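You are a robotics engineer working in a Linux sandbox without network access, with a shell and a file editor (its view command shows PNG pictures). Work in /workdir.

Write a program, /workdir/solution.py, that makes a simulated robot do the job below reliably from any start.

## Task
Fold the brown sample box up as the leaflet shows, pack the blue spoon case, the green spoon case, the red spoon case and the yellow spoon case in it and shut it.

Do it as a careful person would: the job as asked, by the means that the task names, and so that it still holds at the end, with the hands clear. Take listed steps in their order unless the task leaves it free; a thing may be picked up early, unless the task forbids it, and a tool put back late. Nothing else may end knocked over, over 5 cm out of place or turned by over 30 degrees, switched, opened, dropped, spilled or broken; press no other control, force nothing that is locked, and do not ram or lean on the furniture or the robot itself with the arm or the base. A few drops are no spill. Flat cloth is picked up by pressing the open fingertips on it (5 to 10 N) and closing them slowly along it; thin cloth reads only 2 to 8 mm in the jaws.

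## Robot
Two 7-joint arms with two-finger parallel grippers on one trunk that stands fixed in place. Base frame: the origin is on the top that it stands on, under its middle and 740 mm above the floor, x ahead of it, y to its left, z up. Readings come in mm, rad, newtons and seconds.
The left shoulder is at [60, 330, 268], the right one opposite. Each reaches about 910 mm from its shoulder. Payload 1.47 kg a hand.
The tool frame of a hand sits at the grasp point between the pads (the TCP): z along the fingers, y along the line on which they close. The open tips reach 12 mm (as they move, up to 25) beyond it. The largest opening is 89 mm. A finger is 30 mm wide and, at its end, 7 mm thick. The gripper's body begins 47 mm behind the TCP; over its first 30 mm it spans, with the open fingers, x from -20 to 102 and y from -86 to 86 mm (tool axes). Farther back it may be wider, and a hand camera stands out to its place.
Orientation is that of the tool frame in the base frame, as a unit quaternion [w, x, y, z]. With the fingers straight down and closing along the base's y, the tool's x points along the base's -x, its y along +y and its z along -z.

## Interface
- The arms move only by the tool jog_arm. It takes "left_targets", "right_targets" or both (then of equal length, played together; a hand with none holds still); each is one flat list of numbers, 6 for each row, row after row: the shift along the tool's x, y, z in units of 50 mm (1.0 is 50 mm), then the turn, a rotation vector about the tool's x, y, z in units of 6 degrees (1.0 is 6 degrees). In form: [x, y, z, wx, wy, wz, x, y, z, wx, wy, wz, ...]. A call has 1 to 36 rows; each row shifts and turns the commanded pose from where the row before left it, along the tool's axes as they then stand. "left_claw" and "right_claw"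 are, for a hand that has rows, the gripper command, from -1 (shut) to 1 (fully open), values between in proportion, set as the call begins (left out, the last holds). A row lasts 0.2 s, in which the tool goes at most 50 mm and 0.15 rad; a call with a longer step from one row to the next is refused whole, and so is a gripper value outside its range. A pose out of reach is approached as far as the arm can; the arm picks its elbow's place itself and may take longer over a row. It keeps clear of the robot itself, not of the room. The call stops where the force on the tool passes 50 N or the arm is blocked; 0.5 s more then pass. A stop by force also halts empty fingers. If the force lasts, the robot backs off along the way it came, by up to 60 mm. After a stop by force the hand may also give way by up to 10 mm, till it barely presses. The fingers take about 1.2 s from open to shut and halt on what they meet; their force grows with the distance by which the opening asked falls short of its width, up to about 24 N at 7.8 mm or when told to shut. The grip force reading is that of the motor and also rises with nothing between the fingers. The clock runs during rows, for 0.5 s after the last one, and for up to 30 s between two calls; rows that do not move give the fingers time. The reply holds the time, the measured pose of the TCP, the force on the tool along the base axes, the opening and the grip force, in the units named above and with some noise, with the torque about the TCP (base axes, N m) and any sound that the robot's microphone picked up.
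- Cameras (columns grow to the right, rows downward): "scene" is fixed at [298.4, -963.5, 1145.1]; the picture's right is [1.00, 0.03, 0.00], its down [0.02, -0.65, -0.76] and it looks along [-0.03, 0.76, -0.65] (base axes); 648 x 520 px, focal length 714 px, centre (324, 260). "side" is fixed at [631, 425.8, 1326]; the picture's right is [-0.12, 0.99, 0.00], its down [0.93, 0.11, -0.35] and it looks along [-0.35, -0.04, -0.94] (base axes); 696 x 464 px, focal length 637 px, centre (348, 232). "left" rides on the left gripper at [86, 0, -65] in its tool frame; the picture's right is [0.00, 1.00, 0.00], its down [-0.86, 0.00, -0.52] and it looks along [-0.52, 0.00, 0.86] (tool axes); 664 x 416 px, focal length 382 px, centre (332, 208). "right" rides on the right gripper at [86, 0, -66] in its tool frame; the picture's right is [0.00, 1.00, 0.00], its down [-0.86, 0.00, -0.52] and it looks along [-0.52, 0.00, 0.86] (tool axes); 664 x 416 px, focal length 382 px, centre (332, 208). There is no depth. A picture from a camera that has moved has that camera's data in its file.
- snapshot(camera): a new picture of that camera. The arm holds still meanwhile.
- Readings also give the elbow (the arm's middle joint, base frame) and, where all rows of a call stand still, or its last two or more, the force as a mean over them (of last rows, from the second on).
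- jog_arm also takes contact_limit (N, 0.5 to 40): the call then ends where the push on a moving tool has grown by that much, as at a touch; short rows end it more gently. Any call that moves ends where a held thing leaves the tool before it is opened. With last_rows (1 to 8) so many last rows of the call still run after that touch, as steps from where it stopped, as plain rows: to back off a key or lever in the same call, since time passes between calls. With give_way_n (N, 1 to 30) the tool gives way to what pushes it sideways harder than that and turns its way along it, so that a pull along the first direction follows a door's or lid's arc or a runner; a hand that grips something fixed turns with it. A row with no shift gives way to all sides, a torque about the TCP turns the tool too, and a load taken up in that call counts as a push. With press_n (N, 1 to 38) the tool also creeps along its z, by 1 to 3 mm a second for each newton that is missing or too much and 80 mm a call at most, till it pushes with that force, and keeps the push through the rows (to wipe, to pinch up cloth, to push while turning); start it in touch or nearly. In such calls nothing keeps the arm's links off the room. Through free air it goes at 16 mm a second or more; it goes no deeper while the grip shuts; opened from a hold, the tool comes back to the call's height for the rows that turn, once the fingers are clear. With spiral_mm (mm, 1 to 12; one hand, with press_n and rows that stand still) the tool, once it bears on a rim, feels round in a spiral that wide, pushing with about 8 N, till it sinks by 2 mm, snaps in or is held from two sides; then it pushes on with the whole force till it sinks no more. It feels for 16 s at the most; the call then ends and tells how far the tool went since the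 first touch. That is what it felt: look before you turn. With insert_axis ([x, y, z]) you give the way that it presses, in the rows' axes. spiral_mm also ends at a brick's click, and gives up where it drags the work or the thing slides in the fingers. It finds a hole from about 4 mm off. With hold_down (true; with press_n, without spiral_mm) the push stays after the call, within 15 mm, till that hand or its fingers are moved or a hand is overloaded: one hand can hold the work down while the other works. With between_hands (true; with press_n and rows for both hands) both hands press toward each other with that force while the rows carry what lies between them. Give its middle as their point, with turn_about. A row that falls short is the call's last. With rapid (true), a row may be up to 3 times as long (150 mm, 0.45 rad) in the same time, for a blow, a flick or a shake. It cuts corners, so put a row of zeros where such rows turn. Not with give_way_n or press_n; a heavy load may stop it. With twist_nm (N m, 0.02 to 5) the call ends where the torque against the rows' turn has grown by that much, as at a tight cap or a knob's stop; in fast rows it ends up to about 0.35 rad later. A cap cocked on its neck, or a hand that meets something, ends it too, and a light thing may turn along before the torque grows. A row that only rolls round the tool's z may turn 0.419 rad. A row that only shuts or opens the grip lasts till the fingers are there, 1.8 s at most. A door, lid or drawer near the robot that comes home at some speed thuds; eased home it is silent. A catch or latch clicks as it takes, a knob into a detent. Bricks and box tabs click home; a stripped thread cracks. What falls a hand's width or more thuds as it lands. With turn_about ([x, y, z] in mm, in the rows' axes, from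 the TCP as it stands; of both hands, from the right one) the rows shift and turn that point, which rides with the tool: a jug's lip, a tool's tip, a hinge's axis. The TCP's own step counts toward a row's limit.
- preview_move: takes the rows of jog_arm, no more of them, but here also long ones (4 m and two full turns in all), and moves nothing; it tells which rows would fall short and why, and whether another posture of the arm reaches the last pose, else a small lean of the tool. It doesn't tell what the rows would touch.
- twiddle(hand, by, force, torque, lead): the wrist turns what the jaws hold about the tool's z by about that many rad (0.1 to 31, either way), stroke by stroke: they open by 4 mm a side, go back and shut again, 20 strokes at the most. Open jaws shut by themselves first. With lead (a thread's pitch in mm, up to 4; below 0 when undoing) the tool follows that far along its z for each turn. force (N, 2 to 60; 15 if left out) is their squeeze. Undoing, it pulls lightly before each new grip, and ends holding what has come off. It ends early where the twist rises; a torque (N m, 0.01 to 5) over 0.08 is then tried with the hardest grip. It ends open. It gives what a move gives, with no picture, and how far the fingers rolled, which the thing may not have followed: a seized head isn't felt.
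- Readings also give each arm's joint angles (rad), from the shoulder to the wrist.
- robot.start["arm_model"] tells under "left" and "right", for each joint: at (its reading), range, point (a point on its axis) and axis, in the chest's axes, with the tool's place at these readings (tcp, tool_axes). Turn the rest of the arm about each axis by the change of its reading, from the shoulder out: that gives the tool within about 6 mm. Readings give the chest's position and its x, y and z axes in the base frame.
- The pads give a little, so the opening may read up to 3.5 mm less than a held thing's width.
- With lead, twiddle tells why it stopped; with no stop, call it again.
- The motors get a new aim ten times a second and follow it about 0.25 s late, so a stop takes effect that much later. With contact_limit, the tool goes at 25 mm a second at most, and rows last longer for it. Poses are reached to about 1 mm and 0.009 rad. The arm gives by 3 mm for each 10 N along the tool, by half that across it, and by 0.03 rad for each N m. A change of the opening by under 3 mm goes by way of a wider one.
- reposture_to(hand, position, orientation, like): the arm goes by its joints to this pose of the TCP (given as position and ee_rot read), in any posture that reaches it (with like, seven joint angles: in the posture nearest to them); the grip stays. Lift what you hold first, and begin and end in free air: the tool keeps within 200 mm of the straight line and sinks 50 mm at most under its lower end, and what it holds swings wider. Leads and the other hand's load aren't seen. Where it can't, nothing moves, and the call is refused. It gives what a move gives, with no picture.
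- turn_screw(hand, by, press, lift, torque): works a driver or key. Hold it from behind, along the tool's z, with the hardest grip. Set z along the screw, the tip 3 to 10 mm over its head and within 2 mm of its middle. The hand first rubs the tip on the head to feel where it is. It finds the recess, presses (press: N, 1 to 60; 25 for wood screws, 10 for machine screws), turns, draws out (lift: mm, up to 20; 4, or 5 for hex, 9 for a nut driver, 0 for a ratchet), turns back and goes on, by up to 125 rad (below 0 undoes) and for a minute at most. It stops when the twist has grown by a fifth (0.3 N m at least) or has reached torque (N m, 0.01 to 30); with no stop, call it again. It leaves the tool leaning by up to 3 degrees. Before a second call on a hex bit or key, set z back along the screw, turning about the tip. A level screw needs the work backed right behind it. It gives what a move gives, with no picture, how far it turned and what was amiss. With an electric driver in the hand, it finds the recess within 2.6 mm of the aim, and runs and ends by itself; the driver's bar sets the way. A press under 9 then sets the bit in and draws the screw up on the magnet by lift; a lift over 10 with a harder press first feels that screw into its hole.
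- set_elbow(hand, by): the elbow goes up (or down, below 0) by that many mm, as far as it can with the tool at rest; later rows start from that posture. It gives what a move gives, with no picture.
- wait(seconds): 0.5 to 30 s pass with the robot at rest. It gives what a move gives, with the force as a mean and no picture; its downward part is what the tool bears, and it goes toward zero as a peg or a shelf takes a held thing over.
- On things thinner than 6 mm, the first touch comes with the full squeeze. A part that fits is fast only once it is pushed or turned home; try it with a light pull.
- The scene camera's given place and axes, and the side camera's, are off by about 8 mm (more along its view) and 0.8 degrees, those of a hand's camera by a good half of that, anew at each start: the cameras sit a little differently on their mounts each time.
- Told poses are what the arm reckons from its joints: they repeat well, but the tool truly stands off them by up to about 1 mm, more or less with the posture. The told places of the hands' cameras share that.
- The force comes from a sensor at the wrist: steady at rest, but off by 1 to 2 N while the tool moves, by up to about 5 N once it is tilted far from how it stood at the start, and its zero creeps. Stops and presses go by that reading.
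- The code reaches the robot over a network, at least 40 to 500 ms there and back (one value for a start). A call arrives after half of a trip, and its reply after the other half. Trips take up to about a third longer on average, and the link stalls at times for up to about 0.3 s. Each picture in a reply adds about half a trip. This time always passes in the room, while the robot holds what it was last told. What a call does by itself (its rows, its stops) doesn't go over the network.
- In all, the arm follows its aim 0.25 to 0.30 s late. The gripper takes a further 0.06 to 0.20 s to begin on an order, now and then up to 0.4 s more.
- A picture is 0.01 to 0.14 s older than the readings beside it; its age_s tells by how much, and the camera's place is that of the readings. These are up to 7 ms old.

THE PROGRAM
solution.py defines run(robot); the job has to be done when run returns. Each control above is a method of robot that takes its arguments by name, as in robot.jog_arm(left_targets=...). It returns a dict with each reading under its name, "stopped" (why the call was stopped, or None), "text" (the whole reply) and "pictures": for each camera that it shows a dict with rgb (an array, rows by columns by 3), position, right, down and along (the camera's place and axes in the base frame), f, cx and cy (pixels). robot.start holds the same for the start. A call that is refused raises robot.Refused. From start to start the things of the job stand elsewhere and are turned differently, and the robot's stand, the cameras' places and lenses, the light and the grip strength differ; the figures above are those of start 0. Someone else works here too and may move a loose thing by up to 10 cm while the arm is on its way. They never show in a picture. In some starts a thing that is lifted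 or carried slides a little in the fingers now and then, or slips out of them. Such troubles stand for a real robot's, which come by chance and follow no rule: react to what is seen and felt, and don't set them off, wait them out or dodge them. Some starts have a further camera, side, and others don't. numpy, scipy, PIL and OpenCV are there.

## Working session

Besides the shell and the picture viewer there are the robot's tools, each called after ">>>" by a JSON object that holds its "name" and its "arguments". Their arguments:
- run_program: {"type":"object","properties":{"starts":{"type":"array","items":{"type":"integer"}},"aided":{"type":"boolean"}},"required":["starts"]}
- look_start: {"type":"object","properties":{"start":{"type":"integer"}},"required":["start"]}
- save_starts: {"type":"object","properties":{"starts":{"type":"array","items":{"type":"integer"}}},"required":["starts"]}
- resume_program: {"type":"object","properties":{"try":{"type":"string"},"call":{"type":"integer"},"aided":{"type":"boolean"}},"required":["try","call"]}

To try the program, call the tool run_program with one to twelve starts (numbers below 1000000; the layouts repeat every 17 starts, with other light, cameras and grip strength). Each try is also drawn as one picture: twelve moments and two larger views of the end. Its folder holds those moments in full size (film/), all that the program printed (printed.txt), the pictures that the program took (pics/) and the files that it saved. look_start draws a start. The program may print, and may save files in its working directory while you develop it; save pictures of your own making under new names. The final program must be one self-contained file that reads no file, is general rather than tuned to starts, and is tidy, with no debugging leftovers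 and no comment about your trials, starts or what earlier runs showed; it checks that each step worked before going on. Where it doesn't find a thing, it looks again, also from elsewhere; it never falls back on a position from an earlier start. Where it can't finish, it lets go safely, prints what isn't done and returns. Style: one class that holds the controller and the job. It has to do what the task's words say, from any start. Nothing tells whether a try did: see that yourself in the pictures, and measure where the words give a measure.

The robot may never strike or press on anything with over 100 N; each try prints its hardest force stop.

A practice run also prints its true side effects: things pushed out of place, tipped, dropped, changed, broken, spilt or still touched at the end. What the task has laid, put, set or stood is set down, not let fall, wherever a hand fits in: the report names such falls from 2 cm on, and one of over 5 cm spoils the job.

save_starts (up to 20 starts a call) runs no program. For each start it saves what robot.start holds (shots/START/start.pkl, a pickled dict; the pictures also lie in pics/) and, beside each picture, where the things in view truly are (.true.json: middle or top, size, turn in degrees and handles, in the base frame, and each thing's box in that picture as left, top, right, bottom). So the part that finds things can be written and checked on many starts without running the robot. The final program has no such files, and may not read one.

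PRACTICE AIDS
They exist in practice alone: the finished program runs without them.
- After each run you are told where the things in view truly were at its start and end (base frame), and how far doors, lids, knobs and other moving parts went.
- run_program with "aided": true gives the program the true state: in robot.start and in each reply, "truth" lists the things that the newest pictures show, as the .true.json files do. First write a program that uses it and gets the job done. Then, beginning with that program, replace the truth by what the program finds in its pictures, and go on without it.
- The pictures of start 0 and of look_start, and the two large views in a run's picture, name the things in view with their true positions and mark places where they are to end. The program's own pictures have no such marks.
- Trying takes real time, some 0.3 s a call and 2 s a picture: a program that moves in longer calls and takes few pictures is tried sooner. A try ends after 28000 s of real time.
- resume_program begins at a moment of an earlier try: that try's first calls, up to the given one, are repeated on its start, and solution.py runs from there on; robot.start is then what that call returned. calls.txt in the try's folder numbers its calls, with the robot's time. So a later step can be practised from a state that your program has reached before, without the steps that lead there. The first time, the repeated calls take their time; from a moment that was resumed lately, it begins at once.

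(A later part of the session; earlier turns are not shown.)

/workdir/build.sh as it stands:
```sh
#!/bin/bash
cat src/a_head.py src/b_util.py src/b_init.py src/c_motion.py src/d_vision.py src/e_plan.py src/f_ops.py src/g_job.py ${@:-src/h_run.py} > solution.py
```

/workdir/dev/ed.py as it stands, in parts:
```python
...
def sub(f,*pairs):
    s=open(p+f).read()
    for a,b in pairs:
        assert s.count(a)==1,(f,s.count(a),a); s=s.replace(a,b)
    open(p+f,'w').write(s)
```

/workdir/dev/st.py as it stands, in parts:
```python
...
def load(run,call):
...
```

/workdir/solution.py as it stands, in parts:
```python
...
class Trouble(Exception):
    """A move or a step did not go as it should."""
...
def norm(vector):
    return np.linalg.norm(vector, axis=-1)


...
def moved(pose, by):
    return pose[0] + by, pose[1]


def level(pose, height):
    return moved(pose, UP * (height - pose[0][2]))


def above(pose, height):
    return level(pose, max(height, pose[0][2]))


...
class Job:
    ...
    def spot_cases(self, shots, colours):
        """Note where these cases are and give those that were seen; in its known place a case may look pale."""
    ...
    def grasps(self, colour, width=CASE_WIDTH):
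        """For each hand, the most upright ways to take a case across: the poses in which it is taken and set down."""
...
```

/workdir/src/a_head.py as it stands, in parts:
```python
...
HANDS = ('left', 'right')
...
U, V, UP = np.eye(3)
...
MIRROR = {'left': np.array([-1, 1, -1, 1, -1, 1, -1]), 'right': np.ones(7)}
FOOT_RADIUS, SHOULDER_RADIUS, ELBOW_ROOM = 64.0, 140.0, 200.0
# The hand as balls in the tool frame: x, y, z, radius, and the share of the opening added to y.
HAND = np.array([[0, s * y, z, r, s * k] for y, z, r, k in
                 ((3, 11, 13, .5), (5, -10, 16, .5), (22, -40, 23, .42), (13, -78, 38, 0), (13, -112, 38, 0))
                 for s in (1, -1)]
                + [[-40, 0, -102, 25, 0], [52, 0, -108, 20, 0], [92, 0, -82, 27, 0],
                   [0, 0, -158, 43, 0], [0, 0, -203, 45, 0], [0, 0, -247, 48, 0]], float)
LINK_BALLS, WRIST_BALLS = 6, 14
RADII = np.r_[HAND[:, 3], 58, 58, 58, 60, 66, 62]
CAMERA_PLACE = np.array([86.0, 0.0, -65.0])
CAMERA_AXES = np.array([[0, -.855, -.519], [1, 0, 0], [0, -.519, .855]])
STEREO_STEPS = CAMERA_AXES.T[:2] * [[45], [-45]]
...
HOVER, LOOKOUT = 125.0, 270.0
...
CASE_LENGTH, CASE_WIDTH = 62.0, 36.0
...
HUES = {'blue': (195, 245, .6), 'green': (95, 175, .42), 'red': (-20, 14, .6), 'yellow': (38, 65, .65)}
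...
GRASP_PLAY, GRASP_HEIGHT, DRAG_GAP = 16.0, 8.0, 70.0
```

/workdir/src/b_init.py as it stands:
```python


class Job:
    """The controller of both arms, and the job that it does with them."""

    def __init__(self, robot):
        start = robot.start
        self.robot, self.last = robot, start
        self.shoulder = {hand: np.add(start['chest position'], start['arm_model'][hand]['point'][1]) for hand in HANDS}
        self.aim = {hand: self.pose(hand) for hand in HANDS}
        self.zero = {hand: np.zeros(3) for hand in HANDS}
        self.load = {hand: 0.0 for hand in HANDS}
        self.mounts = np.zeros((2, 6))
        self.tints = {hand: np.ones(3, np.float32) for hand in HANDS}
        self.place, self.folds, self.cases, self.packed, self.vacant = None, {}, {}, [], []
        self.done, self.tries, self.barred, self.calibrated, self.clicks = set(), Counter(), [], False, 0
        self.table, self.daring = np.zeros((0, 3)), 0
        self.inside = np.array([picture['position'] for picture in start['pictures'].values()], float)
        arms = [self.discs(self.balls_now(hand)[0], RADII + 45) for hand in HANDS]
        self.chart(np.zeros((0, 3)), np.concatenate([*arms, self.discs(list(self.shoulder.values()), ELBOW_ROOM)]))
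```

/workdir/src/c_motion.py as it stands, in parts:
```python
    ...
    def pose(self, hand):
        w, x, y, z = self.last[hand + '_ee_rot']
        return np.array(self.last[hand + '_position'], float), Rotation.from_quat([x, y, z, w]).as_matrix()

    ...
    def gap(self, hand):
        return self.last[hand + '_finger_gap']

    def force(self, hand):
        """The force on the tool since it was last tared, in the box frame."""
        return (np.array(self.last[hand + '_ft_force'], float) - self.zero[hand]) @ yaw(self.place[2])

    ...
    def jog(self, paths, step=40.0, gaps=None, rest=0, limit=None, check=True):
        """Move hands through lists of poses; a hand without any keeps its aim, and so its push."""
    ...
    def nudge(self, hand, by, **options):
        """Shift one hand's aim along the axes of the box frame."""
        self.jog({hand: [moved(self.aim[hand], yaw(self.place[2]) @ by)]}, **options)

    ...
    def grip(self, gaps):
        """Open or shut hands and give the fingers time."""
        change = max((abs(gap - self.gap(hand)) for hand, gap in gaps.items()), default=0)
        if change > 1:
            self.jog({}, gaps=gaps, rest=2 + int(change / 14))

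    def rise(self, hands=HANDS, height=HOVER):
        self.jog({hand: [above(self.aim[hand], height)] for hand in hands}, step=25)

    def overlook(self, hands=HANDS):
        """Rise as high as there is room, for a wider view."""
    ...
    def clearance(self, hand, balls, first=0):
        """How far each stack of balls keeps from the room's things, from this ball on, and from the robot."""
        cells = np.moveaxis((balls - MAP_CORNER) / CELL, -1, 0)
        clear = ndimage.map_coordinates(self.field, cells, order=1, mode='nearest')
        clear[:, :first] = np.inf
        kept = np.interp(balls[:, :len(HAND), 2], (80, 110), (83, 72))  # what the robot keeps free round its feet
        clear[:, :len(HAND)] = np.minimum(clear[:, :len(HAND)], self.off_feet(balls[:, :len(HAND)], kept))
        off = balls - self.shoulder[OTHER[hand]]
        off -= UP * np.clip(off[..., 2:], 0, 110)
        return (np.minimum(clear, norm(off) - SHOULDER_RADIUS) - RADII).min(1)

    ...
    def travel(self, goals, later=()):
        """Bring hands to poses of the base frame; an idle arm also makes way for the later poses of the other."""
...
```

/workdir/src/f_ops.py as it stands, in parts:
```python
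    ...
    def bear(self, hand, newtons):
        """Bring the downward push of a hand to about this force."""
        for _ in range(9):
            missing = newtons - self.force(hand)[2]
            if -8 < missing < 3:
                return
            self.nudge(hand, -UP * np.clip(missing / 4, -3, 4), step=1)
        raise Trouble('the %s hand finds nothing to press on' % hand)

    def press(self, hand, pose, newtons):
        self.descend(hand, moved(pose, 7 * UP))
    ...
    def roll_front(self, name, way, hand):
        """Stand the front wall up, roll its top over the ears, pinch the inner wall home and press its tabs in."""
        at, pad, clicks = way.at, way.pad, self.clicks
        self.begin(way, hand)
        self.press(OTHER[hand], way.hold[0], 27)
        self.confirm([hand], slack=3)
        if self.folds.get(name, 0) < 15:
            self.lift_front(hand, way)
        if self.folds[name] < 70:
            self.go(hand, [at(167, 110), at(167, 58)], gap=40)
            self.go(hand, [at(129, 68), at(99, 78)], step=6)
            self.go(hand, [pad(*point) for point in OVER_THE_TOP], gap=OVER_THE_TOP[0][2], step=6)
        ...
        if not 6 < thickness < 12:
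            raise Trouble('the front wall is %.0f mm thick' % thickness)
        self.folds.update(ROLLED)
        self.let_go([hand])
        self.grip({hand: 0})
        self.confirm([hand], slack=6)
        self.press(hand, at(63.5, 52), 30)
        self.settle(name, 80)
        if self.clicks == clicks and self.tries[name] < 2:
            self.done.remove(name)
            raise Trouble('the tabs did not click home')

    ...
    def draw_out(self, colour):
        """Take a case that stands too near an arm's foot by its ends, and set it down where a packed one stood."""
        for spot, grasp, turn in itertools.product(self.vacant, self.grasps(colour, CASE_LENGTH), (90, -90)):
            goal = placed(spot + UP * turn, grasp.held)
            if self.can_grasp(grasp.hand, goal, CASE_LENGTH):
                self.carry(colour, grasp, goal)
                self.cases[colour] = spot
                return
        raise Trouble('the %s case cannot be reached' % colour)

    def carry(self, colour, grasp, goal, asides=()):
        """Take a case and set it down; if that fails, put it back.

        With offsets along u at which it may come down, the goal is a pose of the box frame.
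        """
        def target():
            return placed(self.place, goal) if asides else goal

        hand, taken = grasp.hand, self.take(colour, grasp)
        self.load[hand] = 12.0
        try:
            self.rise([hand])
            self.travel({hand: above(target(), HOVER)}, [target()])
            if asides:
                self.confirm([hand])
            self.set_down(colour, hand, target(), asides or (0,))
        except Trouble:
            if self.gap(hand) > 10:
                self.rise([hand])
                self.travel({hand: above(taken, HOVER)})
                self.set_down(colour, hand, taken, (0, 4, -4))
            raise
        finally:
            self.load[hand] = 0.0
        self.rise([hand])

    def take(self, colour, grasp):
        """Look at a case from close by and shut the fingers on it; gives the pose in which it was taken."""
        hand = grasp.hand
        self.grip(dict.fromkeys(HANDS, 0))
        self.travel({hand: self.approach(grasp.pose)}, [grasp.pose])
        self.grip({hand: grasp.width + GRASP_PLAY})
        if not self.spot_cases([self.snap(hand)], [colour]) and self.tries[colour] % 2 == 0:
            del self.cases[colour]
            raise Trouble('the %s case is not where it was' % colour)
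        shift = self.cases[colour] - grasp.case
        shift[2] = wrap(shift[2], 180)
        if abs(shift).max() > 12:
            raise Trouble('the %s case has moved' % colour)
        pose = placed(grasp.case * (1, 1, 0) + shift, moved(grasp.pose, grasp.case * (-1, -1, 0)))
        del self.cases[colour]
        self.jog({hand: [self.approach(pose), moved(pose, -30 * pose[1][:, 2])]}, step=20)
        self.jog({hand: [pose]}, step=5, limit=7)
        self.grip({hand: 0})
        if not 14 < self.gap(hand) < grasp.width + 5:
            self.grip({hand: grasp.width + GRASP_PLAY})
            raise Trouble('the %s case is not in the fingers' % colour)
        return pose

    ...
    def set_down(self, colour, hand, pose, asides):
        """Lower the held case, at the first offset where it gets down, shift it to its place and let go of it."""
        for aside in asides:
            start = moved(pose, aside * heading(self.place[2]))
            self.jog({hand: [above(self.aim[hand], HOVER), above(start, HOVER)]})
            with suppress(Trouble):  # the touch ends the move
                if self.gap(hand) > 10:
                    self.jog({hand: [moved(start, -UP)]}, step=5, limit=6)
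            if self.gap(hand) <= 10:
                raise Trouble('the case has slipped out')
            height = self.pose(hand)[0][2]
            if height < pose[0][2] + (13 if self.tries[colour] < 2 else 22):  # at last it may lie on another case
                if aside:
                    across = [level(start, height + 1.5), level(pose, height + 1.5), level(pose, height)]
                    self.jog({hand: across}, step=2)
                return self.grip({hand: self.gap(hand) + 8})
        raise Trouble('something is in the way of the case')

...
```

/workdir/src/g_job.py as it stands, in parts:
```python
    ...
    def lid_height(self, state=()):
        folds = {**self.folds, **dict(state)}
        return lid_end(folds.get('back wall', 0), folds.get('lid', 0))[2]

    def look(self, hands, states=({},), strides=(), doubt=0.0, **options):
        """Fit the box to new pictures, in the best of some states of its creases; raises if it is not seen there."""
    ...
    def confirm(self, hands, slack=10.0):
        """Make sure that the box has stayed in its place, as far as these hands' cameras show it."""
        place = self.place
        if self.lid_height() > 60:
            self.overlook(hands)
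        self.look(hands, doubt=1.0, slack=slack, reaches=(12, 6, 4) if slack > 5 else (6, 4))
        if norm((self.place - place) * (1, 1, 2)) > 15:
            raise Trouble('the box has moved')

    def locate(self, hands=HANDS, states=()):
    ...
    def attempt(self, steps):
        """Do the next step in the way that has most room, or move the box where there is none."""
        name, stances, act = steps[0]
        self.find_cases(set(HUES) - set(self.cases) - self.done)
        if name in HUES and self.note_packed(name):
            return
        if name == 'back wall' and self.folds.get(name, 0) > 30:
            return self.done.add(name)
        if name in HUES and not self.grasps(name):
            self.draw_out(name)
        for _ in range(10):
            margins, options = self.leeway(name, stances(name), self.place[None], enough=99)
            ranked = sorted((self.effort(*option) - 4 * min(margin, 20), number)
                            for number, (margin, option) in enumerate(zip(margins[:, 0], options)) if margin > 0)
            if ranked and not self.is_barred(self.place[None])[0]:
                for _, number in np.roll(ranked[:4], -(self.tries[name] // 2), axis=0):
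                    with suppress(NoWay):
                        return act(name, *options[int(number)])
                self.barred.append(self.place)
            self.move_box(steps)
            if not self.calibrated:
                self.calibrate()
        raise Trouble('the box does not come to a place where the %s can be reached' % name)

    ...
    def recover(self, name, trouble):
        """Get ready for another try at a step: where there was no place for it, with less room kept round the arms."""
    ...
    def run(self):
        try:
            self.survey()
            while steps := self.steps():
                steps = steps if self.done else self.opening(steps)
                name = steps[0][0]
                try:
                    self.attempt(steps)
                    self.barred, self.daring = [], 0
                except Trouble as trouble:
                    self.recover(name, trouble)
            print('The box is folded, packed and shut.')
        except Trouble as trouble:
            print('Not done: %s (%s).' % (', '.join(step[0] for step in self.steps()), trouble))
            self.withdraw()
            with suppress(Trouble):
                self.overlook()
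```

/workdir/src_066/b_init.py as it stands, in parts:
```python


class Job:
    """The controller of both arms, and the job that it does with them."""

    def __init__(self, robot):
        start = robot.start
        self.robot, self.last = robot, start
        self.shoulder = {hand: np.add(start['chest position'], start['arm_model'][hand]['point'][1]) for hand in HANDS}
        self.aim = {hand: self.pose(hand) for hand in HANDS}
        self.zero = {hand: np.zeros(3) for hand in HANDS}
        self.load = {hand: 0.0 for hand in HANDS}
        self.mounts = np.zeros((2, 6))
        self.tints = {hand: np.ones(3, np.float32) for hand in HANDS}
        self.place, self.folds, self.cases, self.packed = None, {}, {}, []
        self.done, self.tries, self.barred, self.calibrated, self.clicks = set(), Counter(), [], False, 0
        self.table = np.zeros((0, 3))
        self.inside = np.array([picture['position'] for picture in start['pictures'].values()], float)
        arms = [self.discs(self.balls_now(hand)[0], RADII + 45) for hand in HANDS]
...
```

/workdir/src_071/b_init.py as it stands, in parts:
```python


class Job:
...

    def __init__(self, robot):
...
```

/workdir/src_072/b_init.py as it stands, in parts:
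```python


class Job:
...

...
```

```bash
cd /workdir; cat > /tmp/e4.py <<'EOF'
exec(open('dev/ed.py').read())
sub('a_head.py',
("FOOT_RADIUS, SHOULDER_RADIUS, ELBOW_ROOM = 64.0, 140.0, 200.0","FOOT_RADIUS, SHOULDER_RADIUS, ELBOW_ROOM = 64.0, 140.0, 230.0"),
("RADII = np.r_[HAND[:, 3], 58, 58, 58, 60, 66, 62]\n","RADII = np.r_[HAND[:, 3], 58, 58, 58, 60, 66, 62]\nELBOW_BALL, ELBOW_BULGE = -2, 30.0  # the elbow's housing stands out sideways beyond its ball\n"))
sub('c_motion.py',
("        clear[:, :first] = np.inf\n","        clear[:, :first] = np.inf\n        clear[:, ELBOW_BALL] -= ELBOW_BULGE\n"))
sub('f_ops.py',
('''            self.nudge(hand, -UP * np.clip(missing / 4, -3, 4), step=1)
        raise Trouble('the %s hand finds nothing to press on' % hand)
''','''            self.nudge(hand, -UP * np.clip(missing / 4, -3, 4), step=1)
        if self.force(hand)[2] < .7 * newtons:
            raise Trouble('the %s hand finds nothing to press on' % hand)
'''),
("        at, pad, clicks = way.at, way.pad, self.clicks\n","        at, pad = way.at, way.pad\n"),
("if self.clicks == clicks and self.tries[name] < 2:","if not self.clicks and self.tries[name] < 2:"),
('''        """Take a case that stands too near an arm's foot by its ends, and set it down where a packed one stood."""
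        for spot, grasp, turn in itertools.product(self.vacant, self.grasps(colour, CASE_LENGTH), (90, -90)):
''','''        """Take a case by its ends, as its sides cannot be got at, and set it down where a packed one stood."""
        others = np.reshape([case for name, case in self.cases.items() if name != colour], (-1, 3))
        spots = [spot for spot in self.vacant if np.all(norm((others - spot)[:, :2]) > 70)]
        for spot, grasp, turn in itertools.product(spots, self.grasps(colour, CASE_LENGTH), (90, -90)):
'''),
('''        except Trouble:
            if self.gap(hand) > 10:
                self.rise([hand])
                self.travel({hand: above(taken, HOVER)})
                self.set_down(colour, hand, taken, (0, 4, -4))
            raise
        finally:
            self.load[hand] = 0.0
        self.rise([hand])
''','''        except Trouble as trouble:
            if self.gap(hand) > 10:
                self.put_back(colour, hand, taken)
            raise Trouble(str(trouble))
        finally:
            self.load[hand] = 0.0
        self.rise([hand])

    def put_back(self, colour, hand, pose):
        """Set the held case down where it was taken or, if the arm cannot get there, on whatever is under it."""
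        with suppress(Trouble):
            self.rise([hand])
            self.travel({hand: above(pose, HOVER)})
            return self.set_down(colour, hand, pose, (0, 4, -4))
        if self.gap(hand) > 10:
            self.touch_down(hand, level(self.aim[hand], pose[0][2] - 3))
            self.grip({hand: self.gap(hand) + 8})

    def touch_down(self, hand, pose):
        """Go down toward a pose till the hand or its load touches something; gives the height that is left."""
        with suppress(Trouble):
            self.jog({hand: [pose]}, step=5, limit=6)
        return self.pose(hand)[0][2] - pose[0][2]
'''),
('''        self.grip({hand: grasp.width + GRASP_PLAY})
        if not self.spot_cases(''','''        self.grip({hand: grasp.width + play})
        if not self.spot_cases('''),
('''        hand = grasp.hand
        self.grip(dict.fromkeys(HANDS, 0))
''','''        hand, play = grasp.hand, GRASP_PLAY / (2 if self.tries[colour] % 4 == 2 else 1)
        self.grip(dict.fromkeys(HANDS, 0))
'''),
('''        self.jog({hand: [pose]}, step=5, limit=7)
        self.grip({hand: 0})
        if not 14 < self.gap(hand) < grasp.width + 5:
            self.grip({hand: grasp.width + GRASP_PLAY})
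''','''        if 2 < self.touch_down(hand, pose) < 9:  # a finger may rest on a neighbour or on a rim
            self.grip({hand: grasp.width + 5})
            self.touch_down(hand, pose)
        if self.pose(hand)[0][2] > pose[0][2] + 7:
            raise Trouble('the fingers do not get down beside the %s case' % colour)
        self.grip({hand: 0})
        if not 14 < self.gap(hand) < grasp.width + 5:
            self.grip({hand: grasp.width + play})
'''),
('''            with suppress(Trouble):  # the touch ends the move
                if self.gap(hand) > 10:
                    self.jog({hand: [moved(start, -UP)]}, step=5, limit=6)
            if self.gap(hand) <= 10:
''','''            if self.gap(hand) > 10:
                self.touch_down(hand, moved(start, -UP))
            if self.gap(hand) <= 10:
'''))
sub('g_job.py',
('''        place = self.place
        if self.lid_height() > 60:
            self.overlook(hands)
        self.look(hands, doubt=1.0, slack=slack, reaches=(12, 6, 4) if slack > 5 else (6, 4))
        if norm((self.place - place) * (1, 1, 2)) > 15:
            raise Trouble('the box has moved')
''','''        place, back, tall = self.place, {hand: [self.aim[hand]] for hand in hands}, self.lid_height() > 60
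        if tall:
            self.overlook(hands)
        self.look(hands, doubt=1.0, slack=slack, reaches=(12, 6, 4) if slack > 5 else (6, 4))
        if norm((self.place - place) * (1, 1, 2)) > 15:
            raise Trouble('the box has moved')
        if tall:
            self.jog(back, step=25)
'''),
("        if name in HUES and not self.grasps(name):\n","        if name in HUES and (self.tries[name] == 5 or not self.grasps(name)):\n"),
('''                except Trouble as trouble:
                    self.recover(name, trouble)
''','''                except (Trouble, self.robot.Refused) as trouble:
                    self.recover(name, trouble)
'''),
('''        except Trouble as trouble:
            print('Not done''','''        except Exception as trouble:
            print('Not done'''))
EOF
python /tmp/e4.py; ./build.sh; awk 'length>120' solution.py; (python dev/p4.py 079_start66:475 070_start29:67 071_start29:67 070_start32:320 > /tmp/p4.txt 2>&1 &) ; (cd dev; timeout 550 python p1.py 0 1 2 3 4 5 6 7 8 9 10 11 > /tmp/p1.txt 2>&1); cat /tmp/p4.txt /tmp/p1.txt; sed -n 1,12p dev/p4.py; ls runs/079_start66/state*.pkl runs/079_start63/state*.pkl | tr '\n' ' '
```

```text
079_start66:475 Br30 Gr40 Rr27 Yl13 >l21(299,64,-98) BWl11 >r5(324,139,-88) Ll21 6s
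070_start29:67 LWl12 >r15(61,168,90) LSr7 >r6(161,268,50) >r10(236,168,-40) RSl13 LFEr11 >r5(236,168,0) LBEr25 RFEr22 !!right back ear >r12(286,268,110) RBEr22 >l6(286,393,70) FWl25 >l5(311,293,90) RWl16 Fr15 Br35 Gl19 Rr21 >l6(286,268,60) Yr33 >l23(336,493,-60) >l6(311,368,-90) BWl6 Ll29 55s
071_start29:67 LWl10 >r16(61,143,90) LSr23 >r15(236,168,-40) RSl12 LFEr12 >r5(236,168,0) LBEr25 RFEr22 >l34(311,468,-100) RBEl21 >l20(286,393,70) FWl25 >l5(311,293,90) RWl16 Fr14 Br35 Gl16 Rr21 >l8(311,468,70) Yl32 >l20(311,368,-90) BWl6 Ll29 49s
070_start32:320 >r2(303,180,-87) FWr19 >l22(328,255,83) RWl26 Fr16 Bl15 Gr40 Rr40 Yr33 >l7(328,355,93) BWr10 Lr17 10s
0 >r3(295,81,12) LSr19 >r9(320,56,92) RSl15 LFEl18 LBEr18 RFEl10 RBEr18 FWl9 >r6(320,181,62) LWr13 RWl9 Fr18 Bl18 Gl18 Rl18 >r6(320,56,92) Yl18 BWr15 Lr11 19s
1 >r8(299,109,10) LSr26 >r9(324,59,90) RSl13 LFEl18 LBEr18 RFEl11 RBEr18 FWl16 >r6(324,184,60) LWr8 RWl14 Fr18 Bl18 Gl18 Rl14 Yl1 >r8(299,9,100) BWr28 Lr20 21s
2 LWl11 >l13(201,-171,125) >r8(301,-271,55) LSr33 RSl14 LFEr20 LBEr20 RFEl38 >r22(276,154,85) RBEl12 FWl14 >r13(276,-121,135) RWr17 Fr27 Br36 Gr37 Rr17 Yr16 BWr16 >r4(301,-196,145) Lr34 25s
3 >r4(240,-66,28) RSl27 >r4(265,-91,58) LSr12 LFEl40 LBEr20 RFEl40 RBEl15 >r15(315,-166,-82) FWr21 LWr21 >r2(290,-166,-72) RWr21 Fl31 Br40 Gl40 Rl40 DRAW Yr40 >r18(315,-16,98) BWr23 Lr23 21s
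4 >r5(228,-23,19) RSl22 >r5(253,2,-21) LSr19 LFEr37 LBEr14 RFEl16 RBEl14 >r7(153,-123,-51) FWl26 >r17(203,-73,109) >r8(128,-123,179) LWl25 RWr26 >r10(228,-23,99) Fr21 Br40 Gl40 DRAW Rr40 Yl40 BWr2 >r3(278,-23,89) Lr12 25s
5 RSl6 >r5(265,-88,58) LSr11 LFEl37 LBEr22 RFEl40 RBEl12 >r15(315,-213,-82) FWr23 LWr23 >r2(290,-213,-72) RWr20 Fl40 Bl40 Gl40 >l2(290,-188,-82) Rl28 DRAW Yl40 >r19(315,-13,98) BWr23 Lr23 22s
6 >r4(289,-26,-7) LSr10 RSl20 LFEr40 >r8(314,-151,-77) LBEl24 RFEr28 RBEl24 FWr17 LWl6 >r2(314,-151,-67) RWl21 Fl28 Br28 Gl28 Rl28 Yl28 >r18(314,24,103) BWr17 Lr19 24s
7 >r3(205,-41,7) RSl23 >r5(305,-16,-3) LSr33 LFEr33 LBEr25 RFEl33 RBEl33 >r15(305,-216,-83) FWr23 LWr16 >r19(330,59,87) RWr8 Fr8 Br8 Gr8 Rr8 Yl6 BWr8 Lr3 18s
8 >r2(39,-137,-176) Fl18 >l23(389,288,174) LSl19 RSr29 LFEl21 LBEl33 RFEr22 >l5(339,263,-146) RBEl23 FWr27 >l11(314,338,114) LWl32 RWr17 Br25 Gr30 >l19(189,-12,114) Rr40 Yr35 BWr30 >l12(264,-287,124) Lr15 22s
9 >l3(57,-118,-179) Fl31 >r17(332,282,31) LSr12 RSl15 >r2(307,257,21) LFEr19 LBEr40 RFEl23 >r14(332,282,-79) RBEl12 FWr13 >r8(207,182,-149) LWl17 RWr11 Br10 Gr21 Rr40 >r10(182,-43,-119) Yr40 BWl25 !!lid >r7(282,82,-89) Ll8 37s
10 >r2(264,-22,22) RSl31 >r6(239,-72,72) LSl14 LFEr40 LBEr34 RFEl11 RBEl9 >r17(314,-247,-88) FWr18 LWr20 >r19(314,103,92) RWr9 Fr24 Br24 Gl24 Rr24 Yl24 BWr24 >r6(314,-22,92) Lr23 20s
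11 LSr4 >r10(297,-16,94) RSr25 LFEl40 LBEr40 RFEl33 RBEr26 FWl19 >r17(322,-191,-66) LWr13 RWl14 Fl16 Bl16 Gr16 Rl16 Yl16 >r3(322,-141,-86) BWl16 Ll16 17s
from p1 import *
for a in sys.argv[1:]:
    run,call=a.split(':'); j=Job.__new__(Job); j.__dict__.update(pickle.load(open(f'runs/{run}/state{call}.pkl','rb'))); j.daring=0; j.vacant=[]; j.tries=Counter()
    j.table=j.table[np.minimum(abs(j.table[:,0]),abs(j.table[:,1]))<.1] if '13' in run else j.table
    j.chart(j.things,np.zeros((0,3))); simulate(j,a)
runs/079_start63/state109.pkl runs/079_start63/state170.pkl runs/079_start63/state188.pkl runs/079_start63/state209.pkl runs/079_start63/state260.pkl runs/079_start63/state278.pkl runs/079_start63/state313.pkl runs/079_start63/state332.pkl runs/079_start63/state405.pkl runs/079_start63/state481.pkl runs/079_start63/state525.pkl runs/079_start63/state566.pkl runs/079_start63/state634.pkl runs/079_start63/state668.pkl runs/079_start63/state684.pkl runs/079_start63/state703.pkl runs/079_start63/state718.pkl runs/079_start63/state73.pkl runs/079_start63/state752.pkl runs/079_start63/state787.pkl runs/079_start66/state107.pkl runs/079_start66/state157.pkl runs/079_start66/state207.pkl runs/079_start66/state225.pkl runs/079_start66/state243.pkl runs/079_start66/state265.pkl runs/079_start66/state321.pkl runs/079_start66/state404.pkl runs/079_start66/state441.pkl runs/079_start66/state475.pkl runs/079_start66/state490.pkl runs/079_start66/state523.pkl runs/079_start66/state542.pkl runs/079_start66/state565.pkl runs/079_start66/state581.pkl runs/079_start66/state596.pkl runs/079_start66/state71.pkl 
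```

```bash
cd /workdir; ls; cp -r src src_080; wc -l src/*; cat build.sh
```

```text
build.sh
dev
lg.sh
lw.sh
mk.py
montage.py
pic.py
pics
rt.sh
runs
shots
solution.py
src
src_066
src_071
src_072
start0
survey.pkl
sv
trc.sh
v
    91 src/a_head.py
    20 src/b_init.py
   201 src/b_util.py
   273 src/c_motion.py
   397 src/d_vision.py
   277 src/e_plan.py
   378 src/f_ops.py
   175 src/g_job.py
     4 src/h_run.py
  1816 total
#!/bin/bash
cat src/a_head.py src/b_util.py src/b_init.py src/c_motion.py src/d_vision.py src/e_plan.py src/f_ops.py src/g_job.py ${@:-src/h_run.py} > solution.py
```

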